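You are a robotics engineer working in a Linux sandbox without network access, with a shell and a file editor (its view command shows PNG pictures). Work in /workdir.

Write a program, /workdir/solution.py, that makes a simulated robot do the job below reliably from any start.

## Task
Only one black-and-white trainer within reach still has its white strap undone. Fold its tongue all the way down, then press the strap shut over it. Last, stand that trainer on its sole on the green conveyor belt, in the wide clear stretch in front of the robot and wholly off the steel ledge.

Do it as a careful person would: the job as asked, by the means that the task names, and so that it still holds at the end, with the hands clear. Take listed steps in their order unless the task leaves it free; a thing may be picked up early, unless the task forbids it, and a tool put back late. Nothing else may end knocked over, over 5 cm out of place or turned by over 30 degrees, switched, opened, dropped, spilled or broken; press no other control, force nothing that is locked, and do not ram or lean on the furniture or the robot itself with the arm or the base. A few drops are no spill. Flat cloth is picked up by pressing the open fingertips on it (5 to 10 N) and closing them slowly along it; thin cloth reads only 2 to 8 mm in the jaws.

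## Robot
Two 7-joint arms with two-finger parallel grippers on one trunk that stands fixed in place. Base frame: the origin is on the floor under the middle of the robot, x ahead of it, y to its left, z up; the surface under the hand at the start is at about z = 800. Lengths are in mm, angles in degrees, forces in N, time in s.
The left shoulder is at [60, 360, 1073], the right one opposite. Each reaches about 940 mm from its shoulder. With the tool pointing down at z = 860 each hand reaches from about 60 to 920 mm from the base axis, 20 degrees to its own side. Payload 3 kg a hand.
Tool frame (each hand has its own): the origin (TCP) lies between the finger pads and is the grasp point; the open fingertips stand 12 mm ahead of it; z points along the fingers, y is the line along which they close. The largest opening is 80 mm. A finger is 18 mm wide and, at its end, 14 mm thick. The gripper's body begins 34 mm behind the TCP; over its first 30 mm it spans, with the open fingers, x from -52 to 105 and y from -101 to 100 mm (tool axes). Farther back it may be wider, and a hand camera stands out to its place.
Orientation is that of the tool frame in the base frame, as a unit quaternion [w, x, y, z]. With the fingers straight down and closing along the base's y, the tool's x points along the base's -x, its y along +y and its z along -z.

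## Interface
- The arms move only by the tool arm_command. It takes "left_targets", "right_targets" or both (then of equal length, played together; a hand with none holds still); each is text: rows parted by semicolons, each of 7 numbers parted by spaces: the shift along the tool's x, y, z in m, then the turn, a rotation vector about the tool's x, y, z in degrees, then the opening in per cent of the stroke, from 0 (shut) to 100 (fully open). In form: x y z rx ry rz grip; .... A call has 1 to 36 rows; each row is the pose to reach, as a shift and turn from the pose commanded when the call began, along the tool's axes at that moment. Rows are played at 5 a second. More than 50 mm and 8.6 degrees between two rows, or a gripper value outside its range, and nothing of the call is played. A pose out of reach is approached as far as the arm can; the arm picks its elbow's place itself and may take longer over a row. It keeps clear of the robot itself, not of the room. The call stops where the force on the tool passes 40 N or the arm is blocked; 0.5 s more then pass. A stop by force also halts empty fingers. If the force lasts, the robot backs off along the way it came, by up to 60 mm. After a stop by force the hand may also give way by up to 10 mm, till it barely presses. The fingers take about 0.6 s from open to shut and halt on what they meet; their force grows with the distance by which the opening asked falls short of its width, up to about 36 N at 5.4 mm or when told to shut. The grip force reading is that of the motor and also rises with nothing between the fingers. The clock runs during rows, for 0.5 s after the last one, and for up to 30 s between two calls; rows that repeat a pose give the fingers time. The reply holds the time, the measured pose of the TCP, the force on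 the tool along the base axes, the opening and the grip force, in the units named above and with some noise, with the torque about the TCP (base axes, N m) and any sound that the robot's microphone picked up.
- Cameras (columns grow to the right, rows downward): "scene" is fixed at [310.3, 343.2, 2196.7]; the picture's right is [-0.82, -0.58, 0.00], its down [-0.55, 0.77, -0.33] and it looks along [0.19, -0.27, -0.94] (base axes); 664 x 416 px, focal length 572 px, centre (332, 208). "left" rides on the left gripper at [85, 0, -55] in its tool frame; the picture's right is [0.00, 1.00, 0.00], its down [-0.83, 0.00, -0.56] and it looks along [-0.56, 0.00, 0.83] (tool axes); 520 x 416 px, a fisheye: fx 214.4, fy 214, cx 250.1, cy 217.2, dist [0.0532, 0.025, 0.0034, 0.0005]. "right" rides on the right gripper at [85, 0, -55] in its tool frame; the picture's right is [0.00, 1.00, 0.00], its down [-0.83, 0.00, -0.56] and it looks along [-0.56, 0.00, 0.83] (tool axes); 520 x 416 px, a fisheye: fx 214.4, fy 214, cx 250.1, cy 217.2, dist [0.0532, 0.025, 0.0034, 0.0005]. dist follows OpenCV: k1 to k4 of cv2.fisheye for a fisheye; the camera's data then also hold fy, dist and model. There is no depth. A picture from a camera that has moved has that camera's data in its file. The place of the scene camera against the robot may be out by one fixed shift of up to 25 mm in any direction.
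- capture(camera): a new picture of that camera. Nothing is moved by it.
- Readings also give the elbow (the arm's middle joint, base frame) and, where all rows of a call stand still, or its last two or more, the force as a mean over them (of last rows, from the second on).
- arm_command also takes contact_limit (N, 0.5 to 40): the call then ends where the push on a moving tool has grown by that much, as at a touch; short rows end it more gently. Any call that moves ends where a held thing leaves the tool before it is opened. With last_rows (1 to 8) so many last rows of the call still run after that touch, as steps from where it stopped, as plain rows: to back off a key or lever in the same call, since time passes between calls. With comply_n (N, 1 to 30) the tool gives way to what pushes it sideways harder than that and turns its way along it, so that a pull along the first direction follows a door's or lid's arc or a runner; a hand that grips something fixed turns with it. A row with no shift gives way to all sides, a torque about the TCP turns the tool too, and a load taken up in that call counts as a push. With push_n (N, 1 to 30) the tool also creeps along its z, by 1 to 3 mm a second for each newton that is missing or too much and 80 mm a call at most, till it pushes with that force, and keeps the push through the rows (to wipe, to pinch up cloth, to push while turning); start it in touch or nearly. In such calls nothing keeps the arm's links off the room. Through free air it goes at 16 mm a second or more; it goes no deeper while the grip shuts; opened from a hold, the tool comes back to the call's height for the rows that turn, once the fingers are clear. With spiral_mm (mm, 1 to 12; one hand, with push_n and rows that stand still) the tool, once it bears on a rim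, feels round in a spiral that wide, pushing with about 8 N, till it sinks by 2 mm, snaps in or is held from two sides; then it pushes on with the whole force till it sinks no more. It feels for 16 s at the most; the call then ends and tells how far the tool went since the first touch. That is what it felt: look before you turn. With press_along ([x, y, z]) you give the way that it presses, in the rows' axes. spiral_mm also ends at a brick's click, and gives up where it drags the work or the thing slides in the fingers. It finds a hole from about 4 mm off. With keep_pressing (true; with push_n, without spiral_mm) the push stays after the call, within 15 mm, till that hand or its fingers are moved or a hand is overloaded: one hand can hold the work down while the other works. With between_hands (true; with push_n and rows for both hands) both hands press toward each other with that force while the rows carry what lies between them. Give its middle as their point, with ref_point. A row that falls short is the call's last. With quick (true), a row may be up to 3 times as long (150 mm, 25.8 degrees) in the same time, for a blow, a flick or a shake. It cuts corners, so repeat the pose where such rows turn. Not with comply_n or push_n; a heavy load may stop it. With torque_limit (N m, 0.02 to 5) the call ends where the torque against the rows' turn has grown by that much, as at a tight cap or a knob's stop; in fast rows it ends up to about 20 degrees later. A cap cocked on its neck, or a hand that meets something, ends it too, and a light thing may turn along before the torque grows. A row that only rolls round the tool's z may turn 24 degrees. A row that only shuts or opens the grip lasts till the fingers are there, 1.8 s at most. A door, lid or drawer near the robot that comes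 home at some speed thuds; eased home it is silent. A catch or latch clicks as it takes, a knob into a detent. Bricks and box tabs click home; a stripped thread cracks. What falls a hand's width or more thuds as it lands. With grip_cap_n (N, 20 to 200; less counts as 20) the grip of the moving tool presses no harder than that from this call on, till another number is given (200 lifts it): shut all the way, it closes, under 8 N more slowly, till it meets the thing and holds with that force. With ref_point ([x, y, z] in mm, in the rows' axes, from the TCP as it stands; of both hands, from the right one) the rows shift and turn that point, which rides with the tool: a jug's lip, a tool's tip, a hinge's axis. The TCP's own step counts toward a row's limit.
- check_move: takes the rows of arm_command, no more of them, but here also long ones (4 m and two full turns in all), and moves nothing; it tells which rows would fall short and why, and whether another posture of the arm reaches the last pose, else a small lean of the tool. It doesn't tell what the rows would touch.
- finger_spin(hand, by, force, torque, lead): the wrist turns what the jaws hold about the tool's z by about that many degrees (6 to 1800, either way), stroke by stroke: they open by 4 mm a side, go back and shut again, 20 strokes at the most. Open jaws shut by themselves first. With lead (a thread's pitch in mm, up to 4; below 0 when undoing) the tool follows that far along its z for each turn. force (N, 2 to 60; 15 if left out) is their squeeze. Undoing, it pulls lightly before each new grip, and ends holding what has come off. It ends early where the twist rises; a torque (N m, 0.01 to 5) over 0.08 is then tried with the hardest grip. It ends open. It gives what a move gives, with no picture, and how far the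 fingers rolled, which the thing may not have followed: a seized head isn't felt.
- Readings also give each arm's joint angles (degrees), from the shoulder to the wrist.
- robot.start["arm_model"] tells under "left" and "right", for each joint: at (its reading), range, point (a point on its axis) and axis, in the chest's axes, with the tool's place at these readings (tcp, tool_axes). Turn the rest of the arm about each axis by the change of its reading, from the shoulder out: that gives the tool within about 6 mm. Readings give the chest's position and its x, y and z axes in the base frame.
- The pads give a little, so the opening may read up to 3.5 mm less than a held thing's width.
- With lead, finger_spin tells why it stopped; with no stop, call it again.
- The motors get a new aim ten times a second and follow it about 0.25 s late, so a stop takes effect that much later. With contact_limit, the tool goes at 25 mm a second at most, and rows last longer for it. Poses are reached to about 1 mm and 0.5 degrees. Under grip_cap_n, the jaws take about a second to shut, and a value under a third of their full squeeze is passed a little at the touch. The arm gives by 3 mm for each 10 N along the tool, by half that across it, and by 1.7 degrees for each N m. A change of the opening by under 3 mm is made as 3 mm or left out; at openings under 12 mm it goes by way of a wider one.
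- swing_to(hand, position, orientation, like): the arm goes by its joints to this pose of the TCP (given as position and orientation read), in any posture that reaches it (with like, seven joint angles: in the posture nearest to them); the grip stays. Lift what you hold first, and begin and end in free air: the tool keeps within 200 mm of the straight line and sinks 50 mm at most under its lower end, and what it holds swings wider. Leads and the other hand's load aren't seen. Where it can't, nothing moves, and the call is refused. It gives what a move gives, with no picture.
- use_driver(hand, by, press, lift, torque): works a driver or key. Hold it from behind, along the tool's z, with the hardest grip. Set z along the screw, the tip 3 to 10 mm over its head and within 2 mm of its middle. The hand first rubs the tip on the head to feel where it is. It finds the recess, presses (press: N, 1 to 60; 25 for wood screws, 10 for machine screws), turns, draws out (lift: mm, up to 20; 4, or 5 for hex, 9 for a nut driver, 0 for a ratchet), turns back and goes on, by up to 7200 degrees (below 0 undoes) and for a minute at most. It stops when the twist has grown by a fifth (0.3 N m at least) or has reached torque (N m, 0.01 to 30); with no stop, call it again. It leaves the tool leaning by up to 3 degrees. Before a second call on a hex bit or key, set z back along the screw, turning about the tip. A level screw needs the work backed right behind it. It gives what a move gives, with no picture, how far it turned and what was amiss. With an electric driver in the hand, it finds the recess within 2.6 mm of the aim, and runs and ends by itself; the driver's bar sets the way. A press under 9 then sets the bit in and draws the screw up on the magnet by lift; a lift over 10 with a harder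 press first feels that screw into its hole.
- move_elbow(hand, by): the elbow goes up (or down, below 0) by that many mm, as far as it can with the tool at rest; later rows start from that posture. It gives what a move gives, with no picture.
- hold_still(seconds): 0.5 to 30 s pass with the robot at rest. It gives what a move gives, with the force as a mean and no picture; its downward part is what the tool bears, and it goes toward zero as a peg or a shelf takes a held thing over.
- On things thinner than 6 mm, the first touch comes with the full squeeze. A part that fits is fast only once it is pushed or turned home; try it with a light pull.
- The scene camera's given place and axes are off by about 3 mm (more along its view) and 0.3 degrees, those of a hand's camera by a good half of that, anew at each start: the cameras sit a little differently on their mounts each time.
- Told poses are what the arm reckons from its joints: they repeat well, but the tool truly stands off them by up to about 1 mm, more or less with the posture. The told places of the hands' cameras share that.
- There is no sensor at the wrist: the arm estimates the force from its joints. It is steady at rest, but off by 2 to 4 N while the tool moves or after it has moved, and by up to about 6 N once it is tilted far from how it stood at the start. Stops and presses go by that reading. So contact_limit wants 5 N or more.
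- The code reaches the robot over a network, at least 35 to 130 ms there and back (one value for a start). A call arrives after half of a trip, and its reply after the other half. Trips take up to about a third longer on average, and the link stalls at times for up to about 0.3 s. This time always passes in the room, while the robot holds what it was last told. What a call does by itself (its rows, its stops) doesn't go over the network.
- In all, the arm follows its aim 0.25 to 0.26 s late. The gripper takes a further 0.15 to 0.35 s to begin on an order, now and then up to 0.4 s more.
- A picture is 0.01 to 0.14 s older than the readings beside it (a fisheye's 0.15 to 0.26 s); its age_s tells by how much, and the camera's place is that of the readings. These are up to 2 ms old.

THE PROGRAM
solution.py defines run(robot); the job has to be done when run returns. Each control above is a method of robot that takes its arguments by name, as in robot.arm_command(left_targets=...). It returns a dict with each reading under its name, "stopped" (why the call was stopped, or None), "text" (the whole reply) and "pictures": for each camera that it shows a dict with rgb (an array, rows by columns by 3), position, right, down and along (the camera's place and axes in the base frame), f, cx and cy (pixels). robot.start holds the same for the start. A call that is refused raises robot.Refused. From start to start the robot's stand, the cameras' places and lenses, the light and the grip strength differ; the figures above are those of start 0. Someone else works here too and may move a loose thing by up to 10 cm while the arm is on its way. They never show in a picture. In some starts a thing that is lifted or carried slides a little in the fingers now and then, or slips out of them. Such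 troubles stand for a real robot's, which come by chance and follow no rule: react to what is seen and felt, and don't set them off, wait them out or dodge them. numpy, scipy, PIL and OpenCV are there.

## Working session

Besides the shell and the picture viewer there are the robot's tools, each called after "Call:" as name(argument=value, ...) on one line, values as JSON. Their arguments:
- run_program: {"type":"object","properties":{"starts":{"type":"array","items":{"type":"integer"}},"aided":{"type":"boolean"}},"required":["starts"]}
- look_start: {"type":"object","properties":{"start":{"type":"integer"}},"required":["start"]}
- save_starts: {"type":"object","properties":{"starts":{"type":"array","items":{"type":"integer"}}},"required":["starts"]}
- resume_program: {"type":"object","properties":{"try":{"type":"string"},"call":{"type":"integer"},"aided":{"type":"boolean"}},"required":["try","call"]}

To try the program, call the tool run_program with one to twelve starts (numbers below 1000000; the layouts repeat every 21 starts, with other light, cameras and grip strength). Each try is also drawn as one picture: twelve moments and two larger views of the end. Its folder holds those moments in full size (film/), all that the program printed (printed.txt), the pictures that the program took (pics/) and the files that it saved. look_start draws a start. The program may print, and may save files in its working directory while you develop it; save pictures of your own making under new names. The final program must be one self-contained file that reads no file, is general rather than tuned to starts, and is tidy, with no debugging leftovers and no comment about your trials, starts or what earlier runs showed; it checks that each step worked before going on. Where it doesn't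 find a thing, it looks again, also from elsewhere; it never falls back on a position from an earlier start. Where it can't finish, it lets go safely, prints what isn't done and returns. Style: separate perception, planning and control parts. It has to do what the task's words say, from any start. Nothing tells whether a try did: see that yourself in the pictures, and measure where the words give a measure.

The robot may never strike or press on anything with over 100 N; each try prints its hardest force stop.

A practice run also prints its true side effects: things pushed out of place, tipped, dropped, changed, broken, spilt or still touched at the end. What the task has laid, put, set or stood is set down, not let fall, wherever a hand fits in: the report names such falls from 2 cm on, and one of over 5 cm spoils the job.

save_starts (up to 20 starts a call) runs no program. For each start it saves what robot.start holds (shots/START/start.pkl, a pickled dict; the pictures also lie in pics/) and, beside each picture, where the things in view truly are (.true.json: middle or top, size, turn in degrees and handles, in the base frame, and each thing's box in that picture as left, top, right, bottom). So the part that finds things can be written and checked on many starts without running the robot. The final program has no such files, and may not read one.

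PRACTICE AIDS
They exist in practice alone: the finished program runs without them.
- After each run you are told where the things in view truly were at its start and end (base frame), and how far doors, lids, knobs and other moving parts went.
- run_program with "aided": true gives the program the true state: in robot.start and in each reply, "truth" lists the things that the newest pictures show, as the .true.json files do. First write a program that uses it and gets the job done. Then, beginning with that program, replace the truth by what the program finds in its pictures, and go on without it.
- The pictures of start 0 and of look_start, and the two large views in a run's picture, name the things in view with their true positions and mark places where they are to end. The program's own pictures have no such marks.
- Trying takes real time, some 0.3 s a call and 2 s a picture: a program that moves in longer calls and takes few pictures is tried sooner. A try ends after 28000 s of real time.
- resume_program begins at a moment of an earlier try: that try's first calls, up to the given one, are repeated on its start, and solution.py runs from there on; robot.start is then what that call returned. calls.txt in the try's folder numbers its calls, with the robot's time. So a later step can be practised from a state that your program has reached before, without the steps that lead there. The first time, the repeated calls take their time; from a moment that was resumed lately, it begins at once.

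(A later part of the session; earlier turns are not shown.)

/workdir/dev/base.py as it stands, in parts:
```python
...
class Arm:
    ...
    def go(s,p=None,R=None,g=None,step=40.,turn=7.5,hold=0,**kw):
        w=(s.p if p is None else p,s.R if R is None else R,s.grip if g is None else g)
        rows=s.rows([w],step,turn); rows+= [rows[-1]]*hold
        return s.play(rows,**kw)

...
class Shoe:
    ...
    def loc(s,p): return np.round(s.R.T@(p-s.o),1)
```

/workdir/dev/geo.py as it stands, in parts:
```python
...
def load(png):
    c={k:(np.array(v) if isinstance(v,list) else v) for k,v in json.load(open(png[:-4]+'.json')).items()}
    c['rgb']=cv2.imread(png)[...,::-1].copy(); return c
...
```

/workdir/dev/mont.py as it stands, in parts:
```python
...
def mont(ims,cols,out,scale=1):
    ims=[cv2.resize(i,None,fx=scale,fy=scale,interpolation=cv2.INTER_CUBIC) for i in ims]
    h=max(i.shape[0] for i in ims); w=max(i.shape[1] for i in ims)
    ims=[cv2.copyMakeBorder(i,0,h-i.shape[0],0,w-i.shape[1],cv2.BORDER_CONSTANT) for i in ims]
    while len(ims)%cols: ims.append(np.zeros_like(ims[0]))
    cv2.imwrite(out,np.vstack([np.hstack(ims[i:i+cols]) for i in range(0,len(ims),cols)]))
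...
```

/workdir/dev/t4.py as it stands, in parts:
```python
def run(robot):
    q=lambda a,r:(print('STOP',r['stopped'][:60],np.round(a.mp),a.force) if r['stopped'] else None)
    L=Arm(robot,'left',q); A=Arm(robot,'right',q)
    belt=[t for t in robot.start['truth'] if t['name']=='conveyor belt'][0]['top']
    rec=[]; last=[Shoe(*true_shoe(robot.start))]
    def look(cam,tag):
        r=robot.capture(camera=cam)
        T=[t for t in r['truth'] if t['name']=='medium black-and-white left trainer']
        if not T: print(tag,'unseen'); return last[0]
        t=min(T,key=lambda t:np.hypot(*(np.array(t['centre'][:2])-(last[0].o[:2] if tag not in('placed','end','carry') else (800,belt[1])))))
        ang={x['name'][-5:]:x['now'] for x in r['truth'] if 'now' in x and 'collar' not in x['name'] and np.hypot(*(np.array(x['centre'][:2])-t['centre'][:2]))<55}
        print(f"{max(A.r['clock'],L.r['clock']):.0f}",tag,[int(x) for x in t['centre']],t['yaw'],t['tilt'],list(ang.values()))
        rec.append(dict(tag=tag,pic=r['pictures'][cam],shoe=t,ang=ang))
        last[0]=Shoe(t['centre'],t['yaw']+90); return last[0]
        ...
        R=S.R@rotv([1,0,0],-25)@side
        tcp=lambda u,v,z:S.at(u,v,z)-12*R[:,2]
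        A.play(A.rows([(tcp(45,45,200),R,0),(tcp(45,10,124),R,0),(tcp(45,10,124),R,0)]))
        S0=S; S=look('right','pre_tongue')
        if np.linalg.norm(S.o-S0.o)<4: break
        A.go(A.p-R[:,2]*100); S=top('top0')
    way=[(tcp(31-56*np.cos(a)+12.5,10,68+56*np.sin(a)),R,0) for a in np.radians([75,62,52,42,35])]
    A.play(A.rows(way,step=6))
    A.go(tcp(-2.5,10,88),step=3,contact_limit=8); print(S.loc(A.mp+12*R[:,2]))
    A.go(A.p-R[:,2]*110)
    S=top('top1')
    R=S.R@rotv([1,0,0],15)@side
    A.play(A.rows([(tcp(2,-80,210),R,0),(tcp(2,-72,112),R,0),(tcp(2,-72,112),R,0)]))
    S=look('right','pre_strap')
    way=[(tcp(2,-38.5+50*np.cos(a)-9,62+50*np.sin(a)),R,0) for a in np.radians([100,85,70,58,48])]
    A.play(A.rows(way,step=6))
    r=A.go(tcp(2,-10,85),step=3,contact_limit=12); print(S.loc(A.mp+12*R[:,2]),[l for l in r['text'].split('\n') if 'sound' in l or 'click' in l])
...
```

Call:
resume_program(try="runs/009_start1", call=8, aided=true)

```text
start 1: the program ran to its end; ended at 26 s after 16 calls; force stops 0; side effects: shoe a tongue is still touched; picture: runs/010_start1/film.png
truly, at the start (base frame, mm): shoe tongue middle [510.0, 89.0, 898.0], turned to 35.0 degrees (shut 0.0, open 75.0); hook-and-loop strap middle [484.0, 48.0, 891.0], turned to 60.0 degrees (shut 0.0, open 88.0); medium black-and-white left trainer middle [502.0, 92.0, 853.0], turned -115.0 degrees; conveyor belt top [850.0, 130.0, 800.0], turned -90.0 degrees; outer side of the collar middle [692.0, -184.0, 872.0], turned to -0.0 degrees (shut 0.0, open 28.0); shoe tongue middle [721.0, -156.0, 880.0], turned to -0.0 degrees (shut 0.0, open 75.0); hook-and-loop strap middle [729.0, -138.0, 885.0], turned to -0.0 degrees (shut 0.0, open 88.0);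 inner side of the collar middle [691.0, -128.0, 872.0], turned to -0.0 degrees (shut 0.0, open 28.0); strap end middle [729.0, -187.0, 871.0], turned to -0.0 degrees (shut 0.0, open 70.0); hook-and-loop strap middle [713.0, -270.0, 887.0], turned to -0.0 degrees (shut 0.0, open 88.0); inner side of the collar middle [672.0, -275.0, 874.0], turned to -0.0 degrees (shut 0.0, open 28.0); shoe tongue middle [712.0, -290.0, 882.0], turned to -0.0 degrees (shut 0.0, open 75.0); outer side of the collar middle [693.0, -329.0, 874.0], turned to -0.0 degrees (shut 0.0, open 28.0); outer side of the collar middle [662.0, 376.0, 874.0], turned to -0.0 degrees (shut 0.0, open 28.0); medium black-and-white right trainer middle [726.0, -155.0, 853.0], turned -90.0 degrees; strap end middle [731.0, -317.0, 873.0], turned to -0.0 degrees (shut 0.0, open 70.0)
truly, at the end (base frame, mm): shoe tongue middle [497.0, 95.0, 880.0], turned to -0.0 degrees (shut 0.0, open 75.0); hook-and-loop strap middle [483.0, 48.0, 891.0], turned to 60.0 degrees (shut 0.0, open 88.0); medium black-and-white left trainer middle [500.0, 92.0, 853.0], turned -115.0 degrees; conveyor belt top [850.0, 130.0, 800.0], turned -90.0 degrees; outer side of the collar middle [481.0, 133.0, 872.0], turned to -0.0 degrees (shut 0.0, open 28.0); inner side of the collar middle [457.0, 82.0, 872.0], turned to -0.0 degrees (shut 0.0, open 28.0); strap end middle [491.0, 66.0, 946.0], turned to 48.0 degrees (shut 0.0, open 70.0); medium shoe form middle [478.0, 310.0, 855.0], turned -67.0 degrees; medium shoe form middle [478.0, 310.0, 848.0], turned -67.0 degrees; medium shoe form middle [478.0, 310.0, 841.0], turned -67.0 degrees; medium shoe form middle [478.0, 310.0, 834.0], turned -67.0 degrees; medium shoe form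 middle [478.0, 310.0, 827.0], turned -67.0 degrees; medium shoe form middle [478.0, 310.0, 820.0], turned -67.0 degrees; medium shoe form middle [460.0, 525.0, 891.0], turned -89.0 degrees; large shoe form middle [457.0, 459.0, 883.0], turned -86.0 degrees; medium shoe form middle [461.0, 525.0, 884.0], turned -89.0 degrees
truly, parts that move: shoe tongue turns from 0 (shut) to 75 (open) degrees: 35 at the start, 35 to 35 on the way, 35 at the end; hook-and-loop strap turns from 0 (shut) to 88 (open) degrees: 60 at the start, 60 to 60 on the way, 60 at the end; outer side of the collar turns from 0 (shut) to 28 (open) degrees: -0 at the start, -0 to -0 on the way, -0 at the end; shoe tongue turns from 0 (shut) to 75 (open) degrees: -0 at the start, -0 to -0 on the way, -0 at the end; hook-and-loop strap turns from 0 (shut) to 88 (open) degrees: -0 at the start, -0 to -0 on the way, -0 at the end; inner side of the collar turns from 0 (shut) to 28 (open) degrees: -0 at the start, -0 to -0 on the way, -0 at the end; strap end turns from 0 (shut) to 70 (open) degrees: -0 at the start, -0 to -0 on the way, -0 at the end; hook-and-loop strap turns from 0 (shut) to 88 (open) degrees: -0 at the start, -0 to -0 on the way, -0 at the end
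100 [ -2.2  10.3 100. ] [ 0.4 -0.  -1.3] [([498.0, 94.0, 881.0], 2.0), ([502.0, 92.0, 853.0], 0)]
98 [-2.5 10.2 98.2] [ 1.  -0.4 -1. ] [([498.0, 94.0, 881.0], 1.0), ([502.0, 92.0, 853.0], 0)]
96 [-2.4 10.4 96.2] [ 0.6 -0.8 -1.4] [([498.0, 94.0, 880.0], 0.3), ([502.0, 92.0, 853.0], 0)]
94 [-2.2 10.3 94.3] [ 1.7  0.4 -0.8] [([498.0, 94.0, 880.0], -0.0), ([502.0, 92.0, 853.0], 0)]
92 [-2.4  9.4 92.8] [2.9 0.  1.4] [([497.0, 95.0, 880.0], -0.0), ([501.0, 92.0, 853.0], 0)]
90 [-2.4  9.6 91.8] [3.1 0.  3.1] [([497.0, 95.0, 880.0], -0.0), ([501.0, 92.0, 853.0], 0)]
88 [-2.4  9.9 89.6] [ 2.6 -1.8  3.8] [([497.0, 95.0, 880.0], -0.0), ([501.0, 92.0, 853.0], 0)]
86 [-2.4  9.9 89.3] [ 1.2 -2.6  6.6] [([497.0, 95.0, 880.0], -0.0), ([500.0, 92.0, 853.0], 0)]
```

```bash
cd /workdir; python3 - <<'E'
s=open('dev/t4.py').read()
s=s.replace("""        print(f"{max(A.r['clock'],L.r['clock']):.0f}",tag,""","""        if (np.linalg.norm(np.array(t['centre'][:2])-last[0].o[:2])>4 and tag!='carry') or t['tilt']>1 or tag=='top2': print(f"{max(A.r['clock'],L.r['clock']):.0f}",tag,""")
s=s.replace("if r['stopped'] else None)","if r['stopped'] and 'as much as' not in r['stopped'] else None)")
s=s.replace("A.go(tcp(-2.5,10,88),step=3,contact_limit=8); print(S.loc(A.mp+12*R[:,2]))","A.go(tcp(-2.5,10,91),step=3,hold=1)")
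open('dev/t4.py','w').write(s)
E
cat dev/base.py dev/t4.py > solution.py
```

```text
(no output)
```

Call:
run_program(starts=[2,3,4,5,6,7,8,19], aided=true)

```text
start 2: the program ran to its end; ended at 59 s after 40 calls; force stops 0; side effects: none; picture: runs/011_start2/film.png
truly, at the start (base frame, mm): shoe tongue middle [510.0, -11.0, 898.0], turned to 35.0 degrees (shut 0.0, open 75.0); hook-and-loop strap middle [484.0, -52.0, 891.0], turned to 60.0 degrees (shut 0.0, open 88.0); medium black-and-white left trainer middle [502.0, -8.0, 853.0], turned -115.0 degrees; conveyor belt top [850.0, 30.0, 800.0], turned -90.0 degrees; strap end middle [492.0, -35.0, 946.0], turned to 48.0 degrees (shut 0.0, open 70.0); medium shoe form middle [478.0, 210.0, 855.0], turned -67.0 degrees; large shoe form middle [457.0, 358.0, 883.0], turned -86.0 degrees; medium shoe form middle [478.0, 210.0, 848.0], turned -67.0 degrees; large shoe form middle [457.0, 358.0, 875.0], turned -86.0 degrees; outer side of the collar middle [662.0, 276.0, 874.0], turned to -0.0 degrees (shut 0.0, open 28.0); large shoe form middle [457.0, 358.0, 867.0], turned -86.0 degrees; medium shoe form middle [478.0, 210.0, 841.0], turned -67.0 degrees; small shoe form middle [459.0, 275.0, 838.0], turned -84.0 degrees; inner side of the collar middle [691.0, -228.0, 872.0], turned to -0.0 degrees (shut 0.0, open 28.0); large shoe form middle [457.0, 358.0, 860.0], turned -86.0 degrees; medium shoe form middle [478.0, 210.0, 834.0], turned -67.0 degrees
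truly, at the end (base frame, mm): shoe tongue middle [796.0, 70.0, 880.0], turned to -0.0 degrees (shut 0.0, open 75.0); hook-and-loop strap middle [804.0, 52.0, 885.0], turned to -0.0 degrees (shut 0.0, open 88.0); medium black-and-white left trainer middle [801.0, 69.0, 853.0], turned -90.0 degrees; conveyor belt top [850.0, 30.0, 800.0], turned -90.0 degrees; large shoe form middle [450.0, 535.0, 898.0], turned -74.0 degrees; large shoe form middle [450.0, 535.0, 890.0], turned -74.0 degrees; medium shoe form middle [461.0, 425.0, 891.0], turned -89.0 degrees; large shoe form middle [450.0, 535.0, 883.0], turned -74.0 degrees; medium shoe form middle [461.0, 425.0, 884.0], turned -89.0 degrees; large shoe form middle [450.0, 535.0, 875.0], turned -74.0 degrees; medium shoe form middle [461.0, 425.0, 876.0], turned -89.0 degrees; medium shoe form middle [461.0, 425.0, 869.0], turned -89.0 degrees; medium shoe form middle [461.0, 425.0, 862.0], turned -89.0 degrees; large shoe form middle [481.0, -447.0, 883.0], turned -94.0 degrees; large shoe form middle [450.0, 535.0, 860.0], turned -74.0 degrees; large shoe form middle [457.0, 358.0, 883.0], turned -86.0 degrees
truly, parts that move: shoe tongue turns from 0 (shut) to 75 (open) degrees: 35 at the start, -0 to 35 on the way, -0 at the end; hook-and-loop strap turns from 0 (shut) to 88 (open) degrees: 60 at the start, -0 to 60 on the way, -0 at the end; strap end turns from 0 (shut) to 70 (open) degrees: 48 at the start, -0 to 48 on the way, -0 at the end; outer side of the collar turns from 0 (shut) to 28 (open) degrees: -0 at the start, -0 to -0 on the way, -0 at the end; inner side of the collar turns from 0 (shut) to 28 (open) degrees: -0 at the start, -0 to -0 on the way, -0 at the end; shoe tongue turns from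 0 (shut) to 75 (open) degrees: 35 at the start, 35 to 35 on the way, 35 at the end; hook-and-loop strap turns from 0 (shut) to 88 (open) degrees: 60 at the start, -0 to 60 on the way, -0 at the end; strap end turns from 0 (shut) to 70 (open) degrees: 48 at the start, 48 to 48 on the way, 48 at the end
[  1.6 -11.   93.5] []
28 top2 [501, -8, 853] -115.0 0 [-0.0, -0.0, -0.0]
grip 72.2 26.0
grip 72.2 25.5 [-1.  0.  0.]
[-21.7  -0.1  72.2]

start 3: the program ran to its end; ended at 62 s after 40 calls; force stops 0; side effects: none; picture: runs/011_start3/film.png
truly, at the start (base frame, mm): shoe tongue middle [510.0, 39.0, 898.0], turned to 35.0 degrees (shut 0.0, open 75.0); hook-and-loop strap middle [484.0, -2.0, 891.0], turned to 60.0 degrees (shut 0.0, open 88.0); medium black-and-white left trainer middle [502.0, 42.0, 853.0], turned -115.0 degrees; conveyor belt top [850.0, 80.0, 800.0], turned -90.0 degrees; medium shoe form middle [472.0, -303.0, 849.0], turned -89.0 degrees; outer side of the collar middle [692.0, -234.0, 872.0], turned to -0.0 degrees (shut 0.0, open 28.0); inner side of the collar middle [672.0, -325.0, 874.0], turned to -0.0 degrees (shut 0.0, open 28.0); large shoe form middle [481.0, -397.0, 883.0], turned -94.0 degrees; small shoe form middle [446.0, -226.0, 845.0], turned -84.0 degrees; large shoe form middle [457.0, 409.0, 883.0], turned -86.0 degrees; medium shoe form middle [472.0, -303.0, 841.0], turned -89.0 degrees; inner side of the collar middle [691.0, -178.0, 872.0], turned to -0.0 degrees (shut 0.0, open 28.0); large shoe form middle [481.0, -397.0, 875.0], turned -94.0 degrees; hook-and-loop strap middle [713.0, -320.0, 887.0], turned to -0.0 degrees (shut 0.0, open 88.0); small shoe form middle [446.0, -226.0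, 838.0], turned -84.0 degrees; shoe tongue middle [721.0, -206.0, 880.0], turned to -0.0 degrees (shut 0.0, open 75.0)
truly, at the end (base frame, mm): shoe tongue middle [796.0, 120.0, 880.0], turned to -0.0 degrees (shut 0.0, open 75.0); hook-and-loop strap middle [804.0, 102.0, 885.0], turned to -0.0 degrees (shut 0.0, open 88.0); medium black-and-white left trainer middle [801.0, 119.0, 853.0], turned -90.0 degrees; conveyor belt top [850.0, 80.0, 800.0], turned -90.0 degrees; medium shoe form middle [460.0, 475.0, 891.0], turned -89.0 degrees; medium shoe form middle [461.0, 475.0, 884.0], turned -89.0 degrees; large shoe form middle [450.0, 585.0, 898.0], turned -74.0 degrees; medium shoe form middle [461.0, 475.0, 876.0], turned -89.0 degrees; large shoe form middle [457.0, 409.0, 883.0], turned -86.0 degrees; large shoe form middle [450.0, 585.0, 890.0], turned -74.0 degrees; medium shoe form middle [461.0, 475.0, 869.0], turned -89.0 degrees; large shoe form middle [481.0, -397.0, 883.0], turned -94.0 degrees; large shoe form middle [457.0, 409.0, 875.0], turned -86.0 degrees; large shoe form middle [450.0, 585.0, 883.0], turned -74.0 degrees; large shoe form middle [481.0, -397.0, 875.0], turned -94.0 degrees; large shoe form middle [457.0, 409.0, 867.0], turned -86.0 degrees
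truly, parts that move: shoe tongue turns from 0 (shut) to 75 (open) degrees: 35 at the start, 35 to 35 on the way, 35 at the end; hook-and-loop strap turns from 0 (shut) to 88 (open) degrees: 60 at the start, 60 to 60 on the way, 60 at the end; outer side of the collar turns from 0 (shut) to 28 (open) degrees: -0 at the start, -0 to -0 on the way, -0 at the end; inner side of the collar turns from 0 (shut) to 28 (open) degrees: -0 at the start, -0 to -0 on the way, -0 at the end; inner side of the collar turns from 0 (shut) to 28 (open) degrees: -0 at the start, -0 to -0 on the way, -0 at the end; hook-and-loop strap turns from 0 (shut) to 88 (open) degrees: -0 at the start, -0 to -0 on the way, -0 at the end; shoe tongue turns from 0 (shut) to 75 (open) degrees: -0 at the start, -0 to -0 on the way, -0 at the end; shoe tongue turns from 0 (shut) to 75 (open) degrees: 35 at the start, -0 to 35 on the way, -0 at the end
[  1.9 -11.9  92.9] []
29 top2 [501, 43, 853] -115.0 0 [-0.0, -0.0, -0.0]
grip 72.2 33.5
grip 72.2 34.0 [ 0.  1. -0.]
[-21.6   0.2  72. ]

start 4: the program ran to its end; ended at 59 s after 40 calls; force stops 0; side effects: none; picture: runs/011_start4/film.png
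truly, at the start (base frame, mm): shoe tongue middle [510.0, 89.0, 898.0], turned to 35.0 degrees (shut 0.0, open 75.0); hook-and-loop strap middle [484.0, 48.0, 891.0], turned to 60.0 degrees (shut 0.0, open 88.0); medium black-and-white left trainer middle [502.0, 92.0, 853.0], turned -115.0 degrees; conveyor belt top [850.0, 130.0, 800.0], turned -90.0 degrees; strap end middle [492.0, 65.0, 946.0], turned to 48.0 degrees (shut 0.0, open 70.0); medium shoe form middle [478.0, 310.0, 855.0], turned -67.0 degrees; medium shoe form middle [478.0, 310.0, 848.0], turned -67.0 degrees; medium shoe form middle [478.0, 310.0, 841.0], turned -67.0 degrees; medium shoe form middle [478.0, 310.0, 834.0], turned -67.0 degrees; inner side of the collar middle [458.0, 81.0, 872.0], turned to -0.0 degrees (shut 0.0, open 28.0); small shoe form middle [446.0, -176.0, 845.0], turned -84.0 degrees; medium shoe form middle [478.0, 310.0, 827.0], turned -67.0 degrees; small shoe form middle [446.0, -176.0, 838.0], turned -84.0 degrees; outer side of the collar middle [482.0, 133.0, 872.0], turned to -0.0 degrees (shut 0.0, open 28.0); small shoe form middle [446.0, -176.0, 831.0], turned -84.0 degrees; small shoe form middle [459.0, 375.0, 838.0], turned -84.0 degrees
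truly, at the end (base frame, mm): shoe tongue middle [793.0, 169.0, 880.0], turned to -0.0 degrees (shut 0.0, open 75.0); hook-and-loop strap middle [800.0, 151.0, 885.0], turned to -0.0 degrees (shut 0.0, open 88.0); medium black-and-white left trainer middle [797.0, 168.0, 853.0], turned -90.0 degrees; conveyor belt top [850.0, 130.0, 800.0], turned -90.0 degrees; medium shoe form middle [460.0, 525.0, 891.0], turned -89.0 degrees; large shoe form middle [457.0, 459.0, 883.0], turned -86.0 degrees; medium shoe form middle [461.0, 525.0, 884.0], turned -89.0 degrees; large shoe form middle [457.0, 459.0, 875.0], turned -86.0 degrees; medium shoe form middle [461.0, 525.0, 876.0], turned -89.0 degrees; large shoe form middle [457.0, 459.0, 867.0], turned -86.0 degrees; medium shoe form middle [461.0, 525.0, 869.0], turned -89.0 degrees; large shoe form middle [457.0, 459.0, 860.0], turned -86.0 degrees; large shoe form middle [450.0, 635.0, 898.0], turned -74.0 degrees; large shoe form middle [457.0, 459.0, 852.0], turned -86.0 degrees; large shoe form middle [450.0, 635.0, 890.0], turned -74.0 degrees; large shoe form middle [481.0, -347.0, 883.0], turned -94.0 degrees
truly, parts that move: shoe tongue turns from 0 (shut) to 75 (open) degrees: 35 at the start, -0 to 35 on the way, -0 at the end; hook-and-loop strap turns from 0 (shut) to 88 (open) degrees: 60 at the start, -0 to 60 on the way, -0 at the end; strap end turns from 0 (shut) to 70 (open) degrees: 48 at the start, -0 to 48 on the way, -0 at the end; inner side of the collar turns from 0 (shut) to 28 (open) degrees: -0 at the start, -0 to -0 on the way, -0 at the end; outer side of the collar turns from 0 (shut) to 28 (open) degrees: -0 at the start, -0 to -0 on the way, -0 at the end; inner side of the collar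 turns from 0 (shut) to 28 (open) degrees: -0 at the start, -0 to -0 on the way, -0 at the end; inner side of the collar turns from 0 (shut) to 28 (open) degrees: -0 at the start, -0 to -0 on the way, -0 at the end; shoe tongue turns from 0 (shut) to 75 (open) degrees: -0 at the start, -0 to -0 on the way, -0 at the end
[  2.1 -11.3  92. ] []
28 top2 [502, 93, 853] -115.0 0 [-0.0, -0.0, -0.0]
grip 72.2 33.6
grip 70.2 31.7 [-0. -0.  3.]
[-22.2  -0.6  86.6]

start 5: the program ran to its end; ended at 60 s after 40 calls; force stops 0; side effects: none; picture: runs/011_start5/film.png
truly, at the start (base frame, mm): shoe tongue middle [510.0, -11.0, 898.0], turned to 35.0 degrees (shut 0.0, open 75.0); hook-and-loop strap middle [484.0, -52.0, 891.0], turned to 60.0 degrees (shut 0.0, open 88.0); medium black-and-white left trainer middle [502.0, -8.0, 853.0], turned -115.0 degrees; conveyor belt top [850.0, 30.0, 800.0], turned -90.0 degrees; large shoe form middle [457.0, 359.0, 883.0], turned -86.0 degrees; large shoe form middle [457.0, 359.0, 875.0], turned -86.0 degrees; medium shoe form middle [478.0, 210.0, 855.0], turned -67.0 degrees; large shoe form middle [457.0, 359.0, 867.0], turned -86.0 degrees; medium shoe form middle [478.0, 210.0, 848.0], turned -67.0 degrees; small shoe form middle [446.0, -276.0, 845.0], turned -84.0 degrees; large shoe form middle [457.0, 359.0, 860.0], turned -86.0 degrees; medium shoe form middle [478.0, 210.0, 841.0], turned -67.0 degrees; small shoe form middle [459.0, 275.0, 838.0], turned -84.0 degrees; outer side of the collar middle [662.0, 276.0, 874.0], turned to -0.0 degrees (shut 0.0, open 28.0); small shoe form middle [446.0, -276.0, 838.0], turned -84.0 degrees; large shoe form middle [457.0, 359.0, 852.0],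 turned -86.0 degrees
truly, at the end (base frame, mm): shoe tongue middle [796.0, 70.0, 880.0], turned to -0.0 degrees (shut 0.0, open 75.0); hook-and-loop strap middle [803.0, 52.0, 885.0], turned to -0.0 degrees (shut 0.0, open 88.0); medium black-and-white left trainer middle [800.0, 69.0, 853.0], turned -90.0 degrees; conveyor belt top [850.0, 30.0, 800.0], turned -90.0 degrees; large shoe form middle [450.0, 535.0, 898.0], turned -74.0 degrees; large shoe form middle [450.0, 535.0, 890.0], turned -74.0 degrees; medium shoe form middle [460.0, 425.0, 891.0], turned -89.0 degrees; large shoe form middle [450.0, 535.0, 883.0], turned -74.0 degrees; medium shoe form middle [461.0, 425.0, 884.0], turned -89.0 degrees; large shoe form middle [450.0, 535.0, 875.0], turned -74.0 degrees; medium shoe form middle [461.0, 425.0, 876.0], turned -89.0 degrees; medium shoe form middle [461.0, 425.0, 869.0], turned -89.0 degrees; large shoe form middle [450.0, 535.0, 867.0], turned -74.0 degrees; large shoe form middle [481.0, -447.0, 883.0], turned -94.0 degrees; medium shoe form middle [461.0, 425.0, 862.0], turned -89.0 degrees; large shoe form middle [450.0, 535.0, 860.0], turned -74.0 degrees
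truly, parts that move: shoe tongue turns from 0 (shut) to 75 (open) degrees: 35 at the start, -0 to 35 on the way, -0 at the end; hook-and-loop strap turns from 0 (shut) to 88 (open) degrees: 60 at the start, -0 to 60 on the way, -0 at the end; outer side of the collar turns from 0 (shut) to 28 (open) degrees: -0 at the start, -0 to -0 on the way, -0 at the end; strap end turns from 0 (shut) to 70 (open) degrees: 48 at the start, -0 to 48 on the way, -0 at the end; inner side of the collar turns from 0 (shut) to 28 (open) degrees: -0 at the start, -0 to -0 on the way, -0 at the end; inner side of the collar turns from 0 (shut) to 28 (open) degrees: -0 at the start, -0 to -0 on the way, -0 at the end; inner side of the collar turns from 0 (shut) to 28 (open) degrees: -0 at the start, -0 to -0 on the way, -0 at the end; hook-and-loop strap turns from 0 (shut) to 88 (open) degrees: -0 at the start, -0 to -0 on the way, -0 at the end
[  2.4 -11.7  93.2] []
29 top2 [501, -8, 853] -115.0 0 [-0.0, -0.0, -0.0]
grip 72.4 40.5
grip 72.4 40.7 [-0.  0. -0.]
[-21.4  -0.1  71.4]

start 6: the program ran to its end; ended at 61 s after 40 calls; force stops 0; side effects: none; picture: runs/011_start6/film.png
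truly, at the start (base frame, mm): shoe tongue middle [510.0, 89.0, 898.0], turned to 35.0 degrees (shut 0.0, open 75.0); hook-and-loop strap middle [484.0, 48.0, 891.0], turned to 60.0 degrees (shut 0.0, open 88.0); medium black-and-white left trainer middle [502.0, 92.0, 853.0], turned -115.0 degrees; conveyor belt top [850.0, 130.0, 800.0], turned -90.0 degrees; hook-and-loop strap middle [729.0, -138.0, 885.0], turned to -0.0 degrees (shut 0.0, open 88.0); inner side of the collar middle [691.0, -128.0, 872.0], turned to -0.0 degrees (shut 0.0, open 28.0); shoe tongue middle [721.0, -156.0, 880.0], turned to -0.0 degrees (shut 0.0, open 75.0); outer side of the collar middle [692.0, -184.0, 872.0], turned to -0.0 degrees (shut 0.0, open 28.0); medium shoe form middle [478.0, 310.0, 855.0], turned -67.0 degrees; medium shoe form middle [478.0, 310.0, 848.0], turned -67.0 degrees; strap end middle [729.0, -187.0, 871.0], turned to -0.0 degrees (shut 0.0, open 70.0); medium shoe form middle [478.0, 310.0, 841.0], turned -67.0 degrees; outer side of the collar middle [662.0, 376.0, 874.0], turned to -0.0 degrees (shut 0.0, open 28.0); medium shoe form middle [478.0, 310.0, 834.0], turned -67.0 degrees; large shoe form middle [457.0, 459.0, 883.0], turned -86.0 degrees; medium shoe form middle [478.0, 310.0, 827.0], turned -67.0 degrees
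truly, at the end (base frame, mm): shoe tongue middle [795.0, 170.0, 880.0], turned to -0.0 degrees (shut 0.0, open 75.0); hook-and-loop strap middle [802.0, 152.0, 885.0], turned to -0.0 degrees (shut 0.0, open 88.0); medium black-and-white left trainer middle [800.0, 169.0, 853.0], turned -90.0 degrees; conveyor belt top [850.0, 130.0, 800.0], turned -90.0 degrees; medium shoe form middle [460.0, 525.0, 891.0], turned -89.0 degrees; large shoe form middle [457.0, 459.0, 883.0], turned -86.0 degrees; medium shoe form middle [461.0, 525.0, 884.0], turned -89.0 degrees; large shoe form middle [457.0, 459.0, 875.0], turned -86.0 degrees; medium shoe form middle [461.0, 525.0, 876.0], turned -89.0 degrees; large shoe form middle [457.0, 459.0, 867.0], turned -86.0 degrees; medium shoe form middle [461.0, 525.0, 869.0], turned -89.0 degrees; large shoe form middle [457.0, 459.0, 860.0], turned -86.0 degrees; large shoe form middle [450.0, 635.0, 898.0], turned -74.0 degrees; large shoe form middle [457.0, 459.0, 852.0], turned -86.0 degrees; large shoe form middle [450.0, 635.0, 890.0], turned -74.0 degrees; large shoe form middle [481.0, -347.0, 883.0], turned -94.0 degrees
truly, parts that move: shoe tongue turns from 0 (shut) to 75 (open) degrees: 35 at the start, 35 to 35 on the way, 35 at the end; hook-and-loop strap turns from 0 (shut) to 88 (open) degrees: 60 at the start, 60 to 60 on the way, 60 at the end; hook-and-loop strap turns from 0 (shut) to 88 (open) degrees: -0 at the start, -0 to -0 on the way, -0 at the end; inner side of the collar turns from 0 (shut) to 28 (open) degrees: -0 at the start, -0 to -0 on the way, -0 at the end; shoe tongue turns from 0 (shut) to 75 (open) degrees: -0 at the start, -0 to -0 on the way, -0 at the end; outer side of the collar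 turns from 0 (shut) to 28 (open) degrees: -0 at the start, -0 to -0 on the way, -0 at the end; strap end turns from 0 (shut) to 70 (open) degrees: -0 at the start, -0 to 48 on the way, -0 at the end; outer side of the collar turns from 0 (shut) to 28 (open) degrees: -0 at the start, -0 to -0 on the way, -0 at the end
[  2.4 -11.5  93.1] []
30 top2 [501, 93, 853] -115.0 0 [-0.0, -0.0, -0.0]
grip 72.4 44.7
grip 72.4 45.4 [-0. -0. -0.]
[-22.6   0.   72.7]

start 7: the program ran to its end; ended at 58 s after 40 calls; force stops 0; side effects: none; picture: runs/011_start7/film.png
truly, at the start (base frame, mm): shoe tongue middle [510.0, -11.0, 898.0], turned to 35.0 degrees (shut 0.0, open 75.0); hook-and-loop strap middle [484.0, -52.0, 891.0], turned to 60.0 degrees (shut 0.0, open 88.0); medium black-and-white left trainer middle [502.0, -8.0, 853.0], turned -115.0 degrees; conveyor belt top [850.0, 30.0, 800.0], turned -90.0 degrees; small shoe form middle [446.0, -276.0, 845.0], turned -84.0 degrees; strap end middle [492.0, -35.0, 946.0], turned to 48.0 degrees (shut 0.0, open 70.0); small shoe form middle [446.0, -276.0, 838.0], turned -84.0 degrees; small shoe form middle [446.0, -276.0, 831.0], turned -84.0 degrees; medium shoe form middle [472.0, -353.0, 849.0], turned -89.0 degrees; small shoe form middle [446.0, -276.0, 825.0], turned -84.0 degrees; medium shoe form middle [472.0, -353.0, 841.0], turned -89.0 degrees; small shoe form middle [446.0, -276.0, 818.0], turned -84.0 degrees; medium shoe form middle [472.0, -353.0, 834.0], turned -89.0 degrees; medium shoe form middle [472.0, -353.0, 827.0], turned -89.0 degrees; inner side of the collar middle [691.0, -228.0, 872.0], turned to -0.0 degrees (shut 0.0, open 28.0); medium shoe form middle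 [472.0, -353.0, 820.0], turned -89.0 degrees
truly, at the end (base frame, mm): shoe tongue middle [795.0, 70.0, 880.0], turned to -0.0 degrees (shut 0.0, open 75.0); hook-and-loop strap middle [803.0, 52.0, 885.0], turned to -0.0 degrees (shut 0.0, open 88.0); medium black-and-white left trainer middle [800.0, 69.0, 853.0], turned -90.0 degrees; conveyor belt top [850.0, 30.0, 800.0], turned -90.0 degrees; medium shoe form middle [461.0, 425.0, 891.0], turned -89.0 degrees; medium shoe form middle [461.0, 425.0, 884.0], turned -89.0 degrees; medium shoe form middle [461.0, 425.0, 876.0], turned -89.0 degrees; medium shoe form middle [461.0, 425.0, 869.0], turned -89.0 degrees; medium shoe form middle [461.0, 425.0, 862.0], turned -89.0 degrees; large shoe form middle [481.0, -447.0, 883.0], turned -94.0 degrees; large shoe form middle [457.0, 358.0, 883.0], turned -86.0 degrees; medium shoe form middle [461.0, 425.0, 855.0], turned -89.0 degrees; large shoe form middle [457.0, 358.0, 875.0], turned -86.0 degrees; large shoe form middle [481.0, -447.0, 875.0], turned -94.0 degrees; large shoe form middle [457.0, 358.0, 867.0], turned -86.0 degrees; large shoe form middle [481.0, -447.0, 867.0], turned -94.0 degrees
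truly, parts that move: shoe tongue turns from 0 (shut) to 75 (open) degrees: 35 at the start, -0 to 35 on the way, -0 at the end; hook-and-loop strap turns from 0 (shut) to 88 (open) degrees: 60 at the start, -0 to 60 on the way, -0 at the end; strap end turns from 0 (shut) to 70 (open) degrees: 48 at the start, -0 to 48 on the way, -0 at the end; inner side of the collar turns from 0 (shut) to 28 (open) degrees: -0 at the start, -0 to -0 on the way, -0 at the end; outer side of the collar turns from 0 (shut) to 28 (open) degrees: -0 at the start, -0 to -0 on the way, -0 at the end; inner side of the collar turns from 0 (shut) to 28 (open) degrees: -0 at the start, -0 to -0 on the way, -0 at the end; inner side of the collar turns from 0 (shut) to 28 (open) degrees: -0 at the start, -0 to -0 on the way, -0 at the end; inner side of the collar turns from 0 (shut) to 28 (open) degrees: -0 at the start, -0 to -0 on the way, -0 at the end
[  1.6 -11.3  93.5] []
28 top2 [501, -8, 853] -115.0 0 [-0.0, -0.0, -0.0]
grip 72.2 21.8
grip 72.2 22.1 [-0.  0. -0.]
[-22.3   0.   72. ]

start 8: the program ran to its end; ended at 59 s after 40 calls; force stops 0; side effects: none; picture: runs/011_start8/film.png
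truly, at the start (base frame, mm): shoe tongue middle [510.0, -11.0, 898.0], turned to 35.0 degrees (shut 0.0, open 75.0); hook-and-loop strap middle [484.0, -52.0, 891.0], turned to 60.0 degrees (shut 0.0, open 88.0); medium black-and-white left trainer middle [502.0, -8.0, 853.0], turned -115.0 degrees; conveyor belt top [850.0, 30.0, 800.0], turned -90.0 degrees; hook-and-loop strap middle [729.0, -238.0, 885.0], turned to -0.0 degrees (shut 0.0, open 88.0); inner side of the collar middle [691.0, -228.0, 872.0], turned to -0.0 degrees (shut 0.0, open 28.0); shoe tongue middle [721.0, -256.0, 880.0], turned to -0.0 degrees (shut 0.0, open 75.0); outer side of the collar middle [692.0, -285.0, 872.0], turned to -0.0 degrees (shut 0.0, open 28.0); strap end middle [729.0, -288.0, 871.0], turned to -0.0 degrees (shut 0.0, open 70.0); hook-and-loop strap middle [712.0, -371.0, 887.0], turned to -0.0 degrees (shut 0.0, open 88.0); inner side of the collar middle [672.0, -375.0, 874.0], turned to -0.0 degrees (shut 0.0, open 28.0); strap end middle [492.0, -35.0, 946.0], turned to 48.0 degrees (shut 0.0, open 70.0); medium shoe form middle [478.0, 210.0, 855.0], turned -67.0 degrees; shoe tongue middle [712.0, -390.0, 882.0], turned to -0.0 degrees (shut 0.0, open 75.0); medium shoe form middle [478.0, 210.0, 848.0], turned -67.0 degrees; outer side of the collar middle [662.0, 276.0, 874.0], turned to -0.0 degrees (shut 0.0, open 28.0)
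truly, at the end (base frame, mm): shoe tongue middle [793.0, 69.0, 880.0], turned to -0.0 degrees (shut 0.0, open 75.0); hook-and-loop strap middle [801.0, 51.0, 885.0], turned to -0.0 degrees (shut 0.0, open 88.0); medium black-and-white left trainer middle [797.0, 68.0, 853.0], turned -88.0 degrees; conveyor belt top [850.0, 30.0, 800.0], turned -90.0 degrees; large shoe form middle [450.0, 535.0, 898.0], turned -74.0 degrees; large shoe form middle [450.0, 535.0, 890.0], turned -74.0 degrees; medium shoe form middle [461.0, 425.0, 891.0], turned -89.0 degrees; large shoe form middle [450.0, 535.0, 883.0], turned -74.0 degrees; medium shoe form middle [461.0, 425.0, 884.0], turned -89.0 degrees; large shoe form middle [450.0, 535.0, 875.0], turned -74.0 degrees; medium shoe form middle [461.0, 425.0, 876.0], turned -89.0 degrees; large shoe form middle [450.0, 535.0, 867.0], turned -74.0 degrees; medium shoe form middle [461.0, 425.0, 869.0], turned -89.0 degrees; large shoe form middle [481.0, -447.0, 883.0], turned -94.0 degrees; large shoe form middle [450.0, 535.0, 860.0], turned -74.0 degrees; large shoe form middle [457.0, 358.0, 883.0], turned -86.0 degrees
truly, parts that move: shoe tongue turns from 0 (shut) to 75 (open) degrees: 35 at the start, 35 to 35 on the way, 35 at the end; hook-and-loop strap turns from 0 (shut) to 88 (open) degrees: 60 at the start, 60 to 60 on the way, 60 at the end; hook-and-loop strap turns from 0 (shut) to 88 (open) degrees: -0 at the start, -0 to -0 on the way, -0 at the end; inner side of the collar turns from 0 (shut) to 28 (open) degrees: -0 at the start, -0 to -0 on the way, -0 at the end; shoe tongue turns from 0 (shut) to 75 (open) degrees: -0 at the start, -0 to -0 on the way, -0 at the end; outer side of the collar turns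 from 0 (shut) to 28 (open) degrees: -0 at the start, -0 to -0 on the way, -0 at the end; strap end turns from 0 (shut) to 70 (open) degrees: -0 at the start, -0 to -0 on the way, -0 at the end; hook-and-loop strap turns from 0 (shut) to 88 (open) degrees: -0 at the start, -0 to -0 on the way, -0 at the end
[  2.1 -12.3  92.8] []
29 top2 [502, -7, 853] -115.0 0 [-0.0, -0.0, -0.0]
grip 71.9 33.9
grip 70.1 33.2 [-0.  0.  1.]
[-21.4   0.4  85.3]

start 19: the program ran to its end; ended at 60 s after 40 calls; force stops 0; side effects: none; picture: runs/011_start19/film.png
truly, at the start (base frame, mm): shoe tongue middle [510.0, -11.0, 898.0], turned to 35.0 degrees (shut 0.0, open 75.0); hook-and-loop strap middle [484.0, -52.0, 891.0], turned to 60.0 degrees (shut 0.0, open 88.0); medium black-and-white left trainer middle [502.0, -8.0, 853.0], turned -115.0 degrees; conveyor belt top [850.0, 30.0, 800.0], turned -90.0 degrees; outer side of the collar middle [692.0, -285.0, 872.0], turned to -0.0 degrees (shut 0.0, open 28.0); inner side of the collar middle [672.0, -375.0, 874.0], turned to -0.0 degrees (shut 0.0, open 28.0); inner side of the collar middle [691.0, -228.0, 872.0], turned to -0.0 degrees (shut 0.0, open 28.0); shoe tongue middle [721.0, -256.0, 880.0], turned to -0.0 degrees (shut 0.0, open 75.0); outer side of the collar middle [662.0, 276.0, 874.0], turned to -0.0 degrees (shut 0.0, open 28.0); hook-and-loop strap middle [712.0, -371.0, 887.0], turned to -0.0 degrees (shut 0.0, open 88.0); medium shoe form middle [478.0, 210.0, 855.0], turned -67.0 degrees; hook-and-loop strap middle [729.0, -238.0, 885.0], turned to -0.0 degrees (shut 0.0, open 88.0); large shoe form middle [457.0, 358.0, 883.0], turned -86.0 degrees; strap end middle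 [729.0, -288.0, 871.0], turned to -0.0 degrees (shut 0.0, open 70.0); medium shoe form middle [478.0, 210.0, 848.0], turned -67.0 degrees; inner side of the collar middle [657.0, 334.0, 874.0], turned to -0.0 degrees (shut 0.0, open 28.0)
truly, at the end (base frame, mm): shoe tongue middle [791.0, 69.0, 880.0], turned to -0.0 degrees (shut 0.0, open 75.0); hook-and-loop strap middle [799.0, 51.0, 885.0], turned to -0.0 degrees (shut 0.0, open 88.0); medium black-and-white left trainer middle [796.0, 68.0, 853.0], turned -88.0 degrees; conveyor belt top [850.0, 30.0, 800.0], turned -90.0 degrees; large shoe form middle [450.0, 535.0, 898.0], turned -74.0 degrees; large shoe form middle [450.0, 535.0, 890.0], turned -74.0 degrees; medium shoe form middle [461.0, 425.0, 891.0], turned -89.0 degrees; large shoe form middle [450.0, 535.0, 883.0], turned -74.0 degrees; medium shoe form middle [461.0, 425.0, 884.0], turned -89.0 degrees; large shoe form middle [450.0, 535.0, 875.0], turned -74.0 degrees; medium shoe form middle [461.0, 425.0, 876.0], turned -89.0 degrees; large shoe form middle [450.0, 535.0, 867.0], turned -74.0 degrees; medium shoe form middle [461.0, 425.0, 869.0], turned -89.0 degrees; large shoe form middle [450.0, 535.0, 860.0], turned -74.0 degrees; large shoe form middle [457.0, 358.0, 883.0], turned -86.0 degrees; large shoe form middle [481.0, -447.0, 883.0], turned -94.0 degrees
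truly, parts that move: shoe tongue turns from 0 (shut) to 75 (open) degrees: 35 at the start, 35 to 35 on the way, 35 at the end; hook-and-loop strap turns from 0 (shut) to 88 (open) degrees: 60 at the start, 60 to 60 on the way, 60 at the end; outer side of the collar turns from 0 (shut) to 28 (open) degrees: -0 at the start, -0 to -0 on the way, -0 at the end; inner side of the collar turns from 0 (shut) to 28 (open) degrees: -0 at the start, -0 to -0 on the way, -0 at the end; inner side of the collar turns from 0 (shut) to 28 (open) degrees: -0 at the start, -0 to -0 on the way, -0 at the end; shoe tongue turns from 0 (shut) to 75 (open) degrees: -0 at the start, -0 to -0 on the way, -0 at the end; outer side of the collar turns from 0 (shut) to 28 (open) degrees: -0 at the start, -0 to -0 on the way, -0 at the end; hook-and-loop strap turns from 0 (shut) to 88 (open) degrees: -0 at the start, -0 to -0 on the way, -0 at the end
[  2.3 -11.3  93. ] []
28 top2 [501, -7, 853] -115.0 0 [-0.0, -0.0, -0.0]
grip 72.3 34.9
grip 70.7 33.7 [-0.  0.  2.]
[-22.    0.4  85.8]
```

```bash
cd /workdir; cat > tmp/v.py <<'E'
import sys; sys.path.insert(0,'dev')
from geo import *; from mont import mont
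R=pickle.load(open('runs/011_start19/rec.pkl','rb'))
print([r['tag'] for r in R])
mont([r['pic']['rgb'][...,::-1].copy() for r in R if r['tag'] in('top0','pre_tongue','top1','pre_strap','top2','top3','pre_grasp','held','carry')],3,'tmp/a.png',1.1)
E
python3 tmp/v.py
```

```text
['scene', 'top0', 'pre_tongue', 'top1', 'pre_strap', 'top2', 'scene2', 'top3', 'pre_grasp', 'held', 'lifted', 'carry', 'placed', 'end']
```

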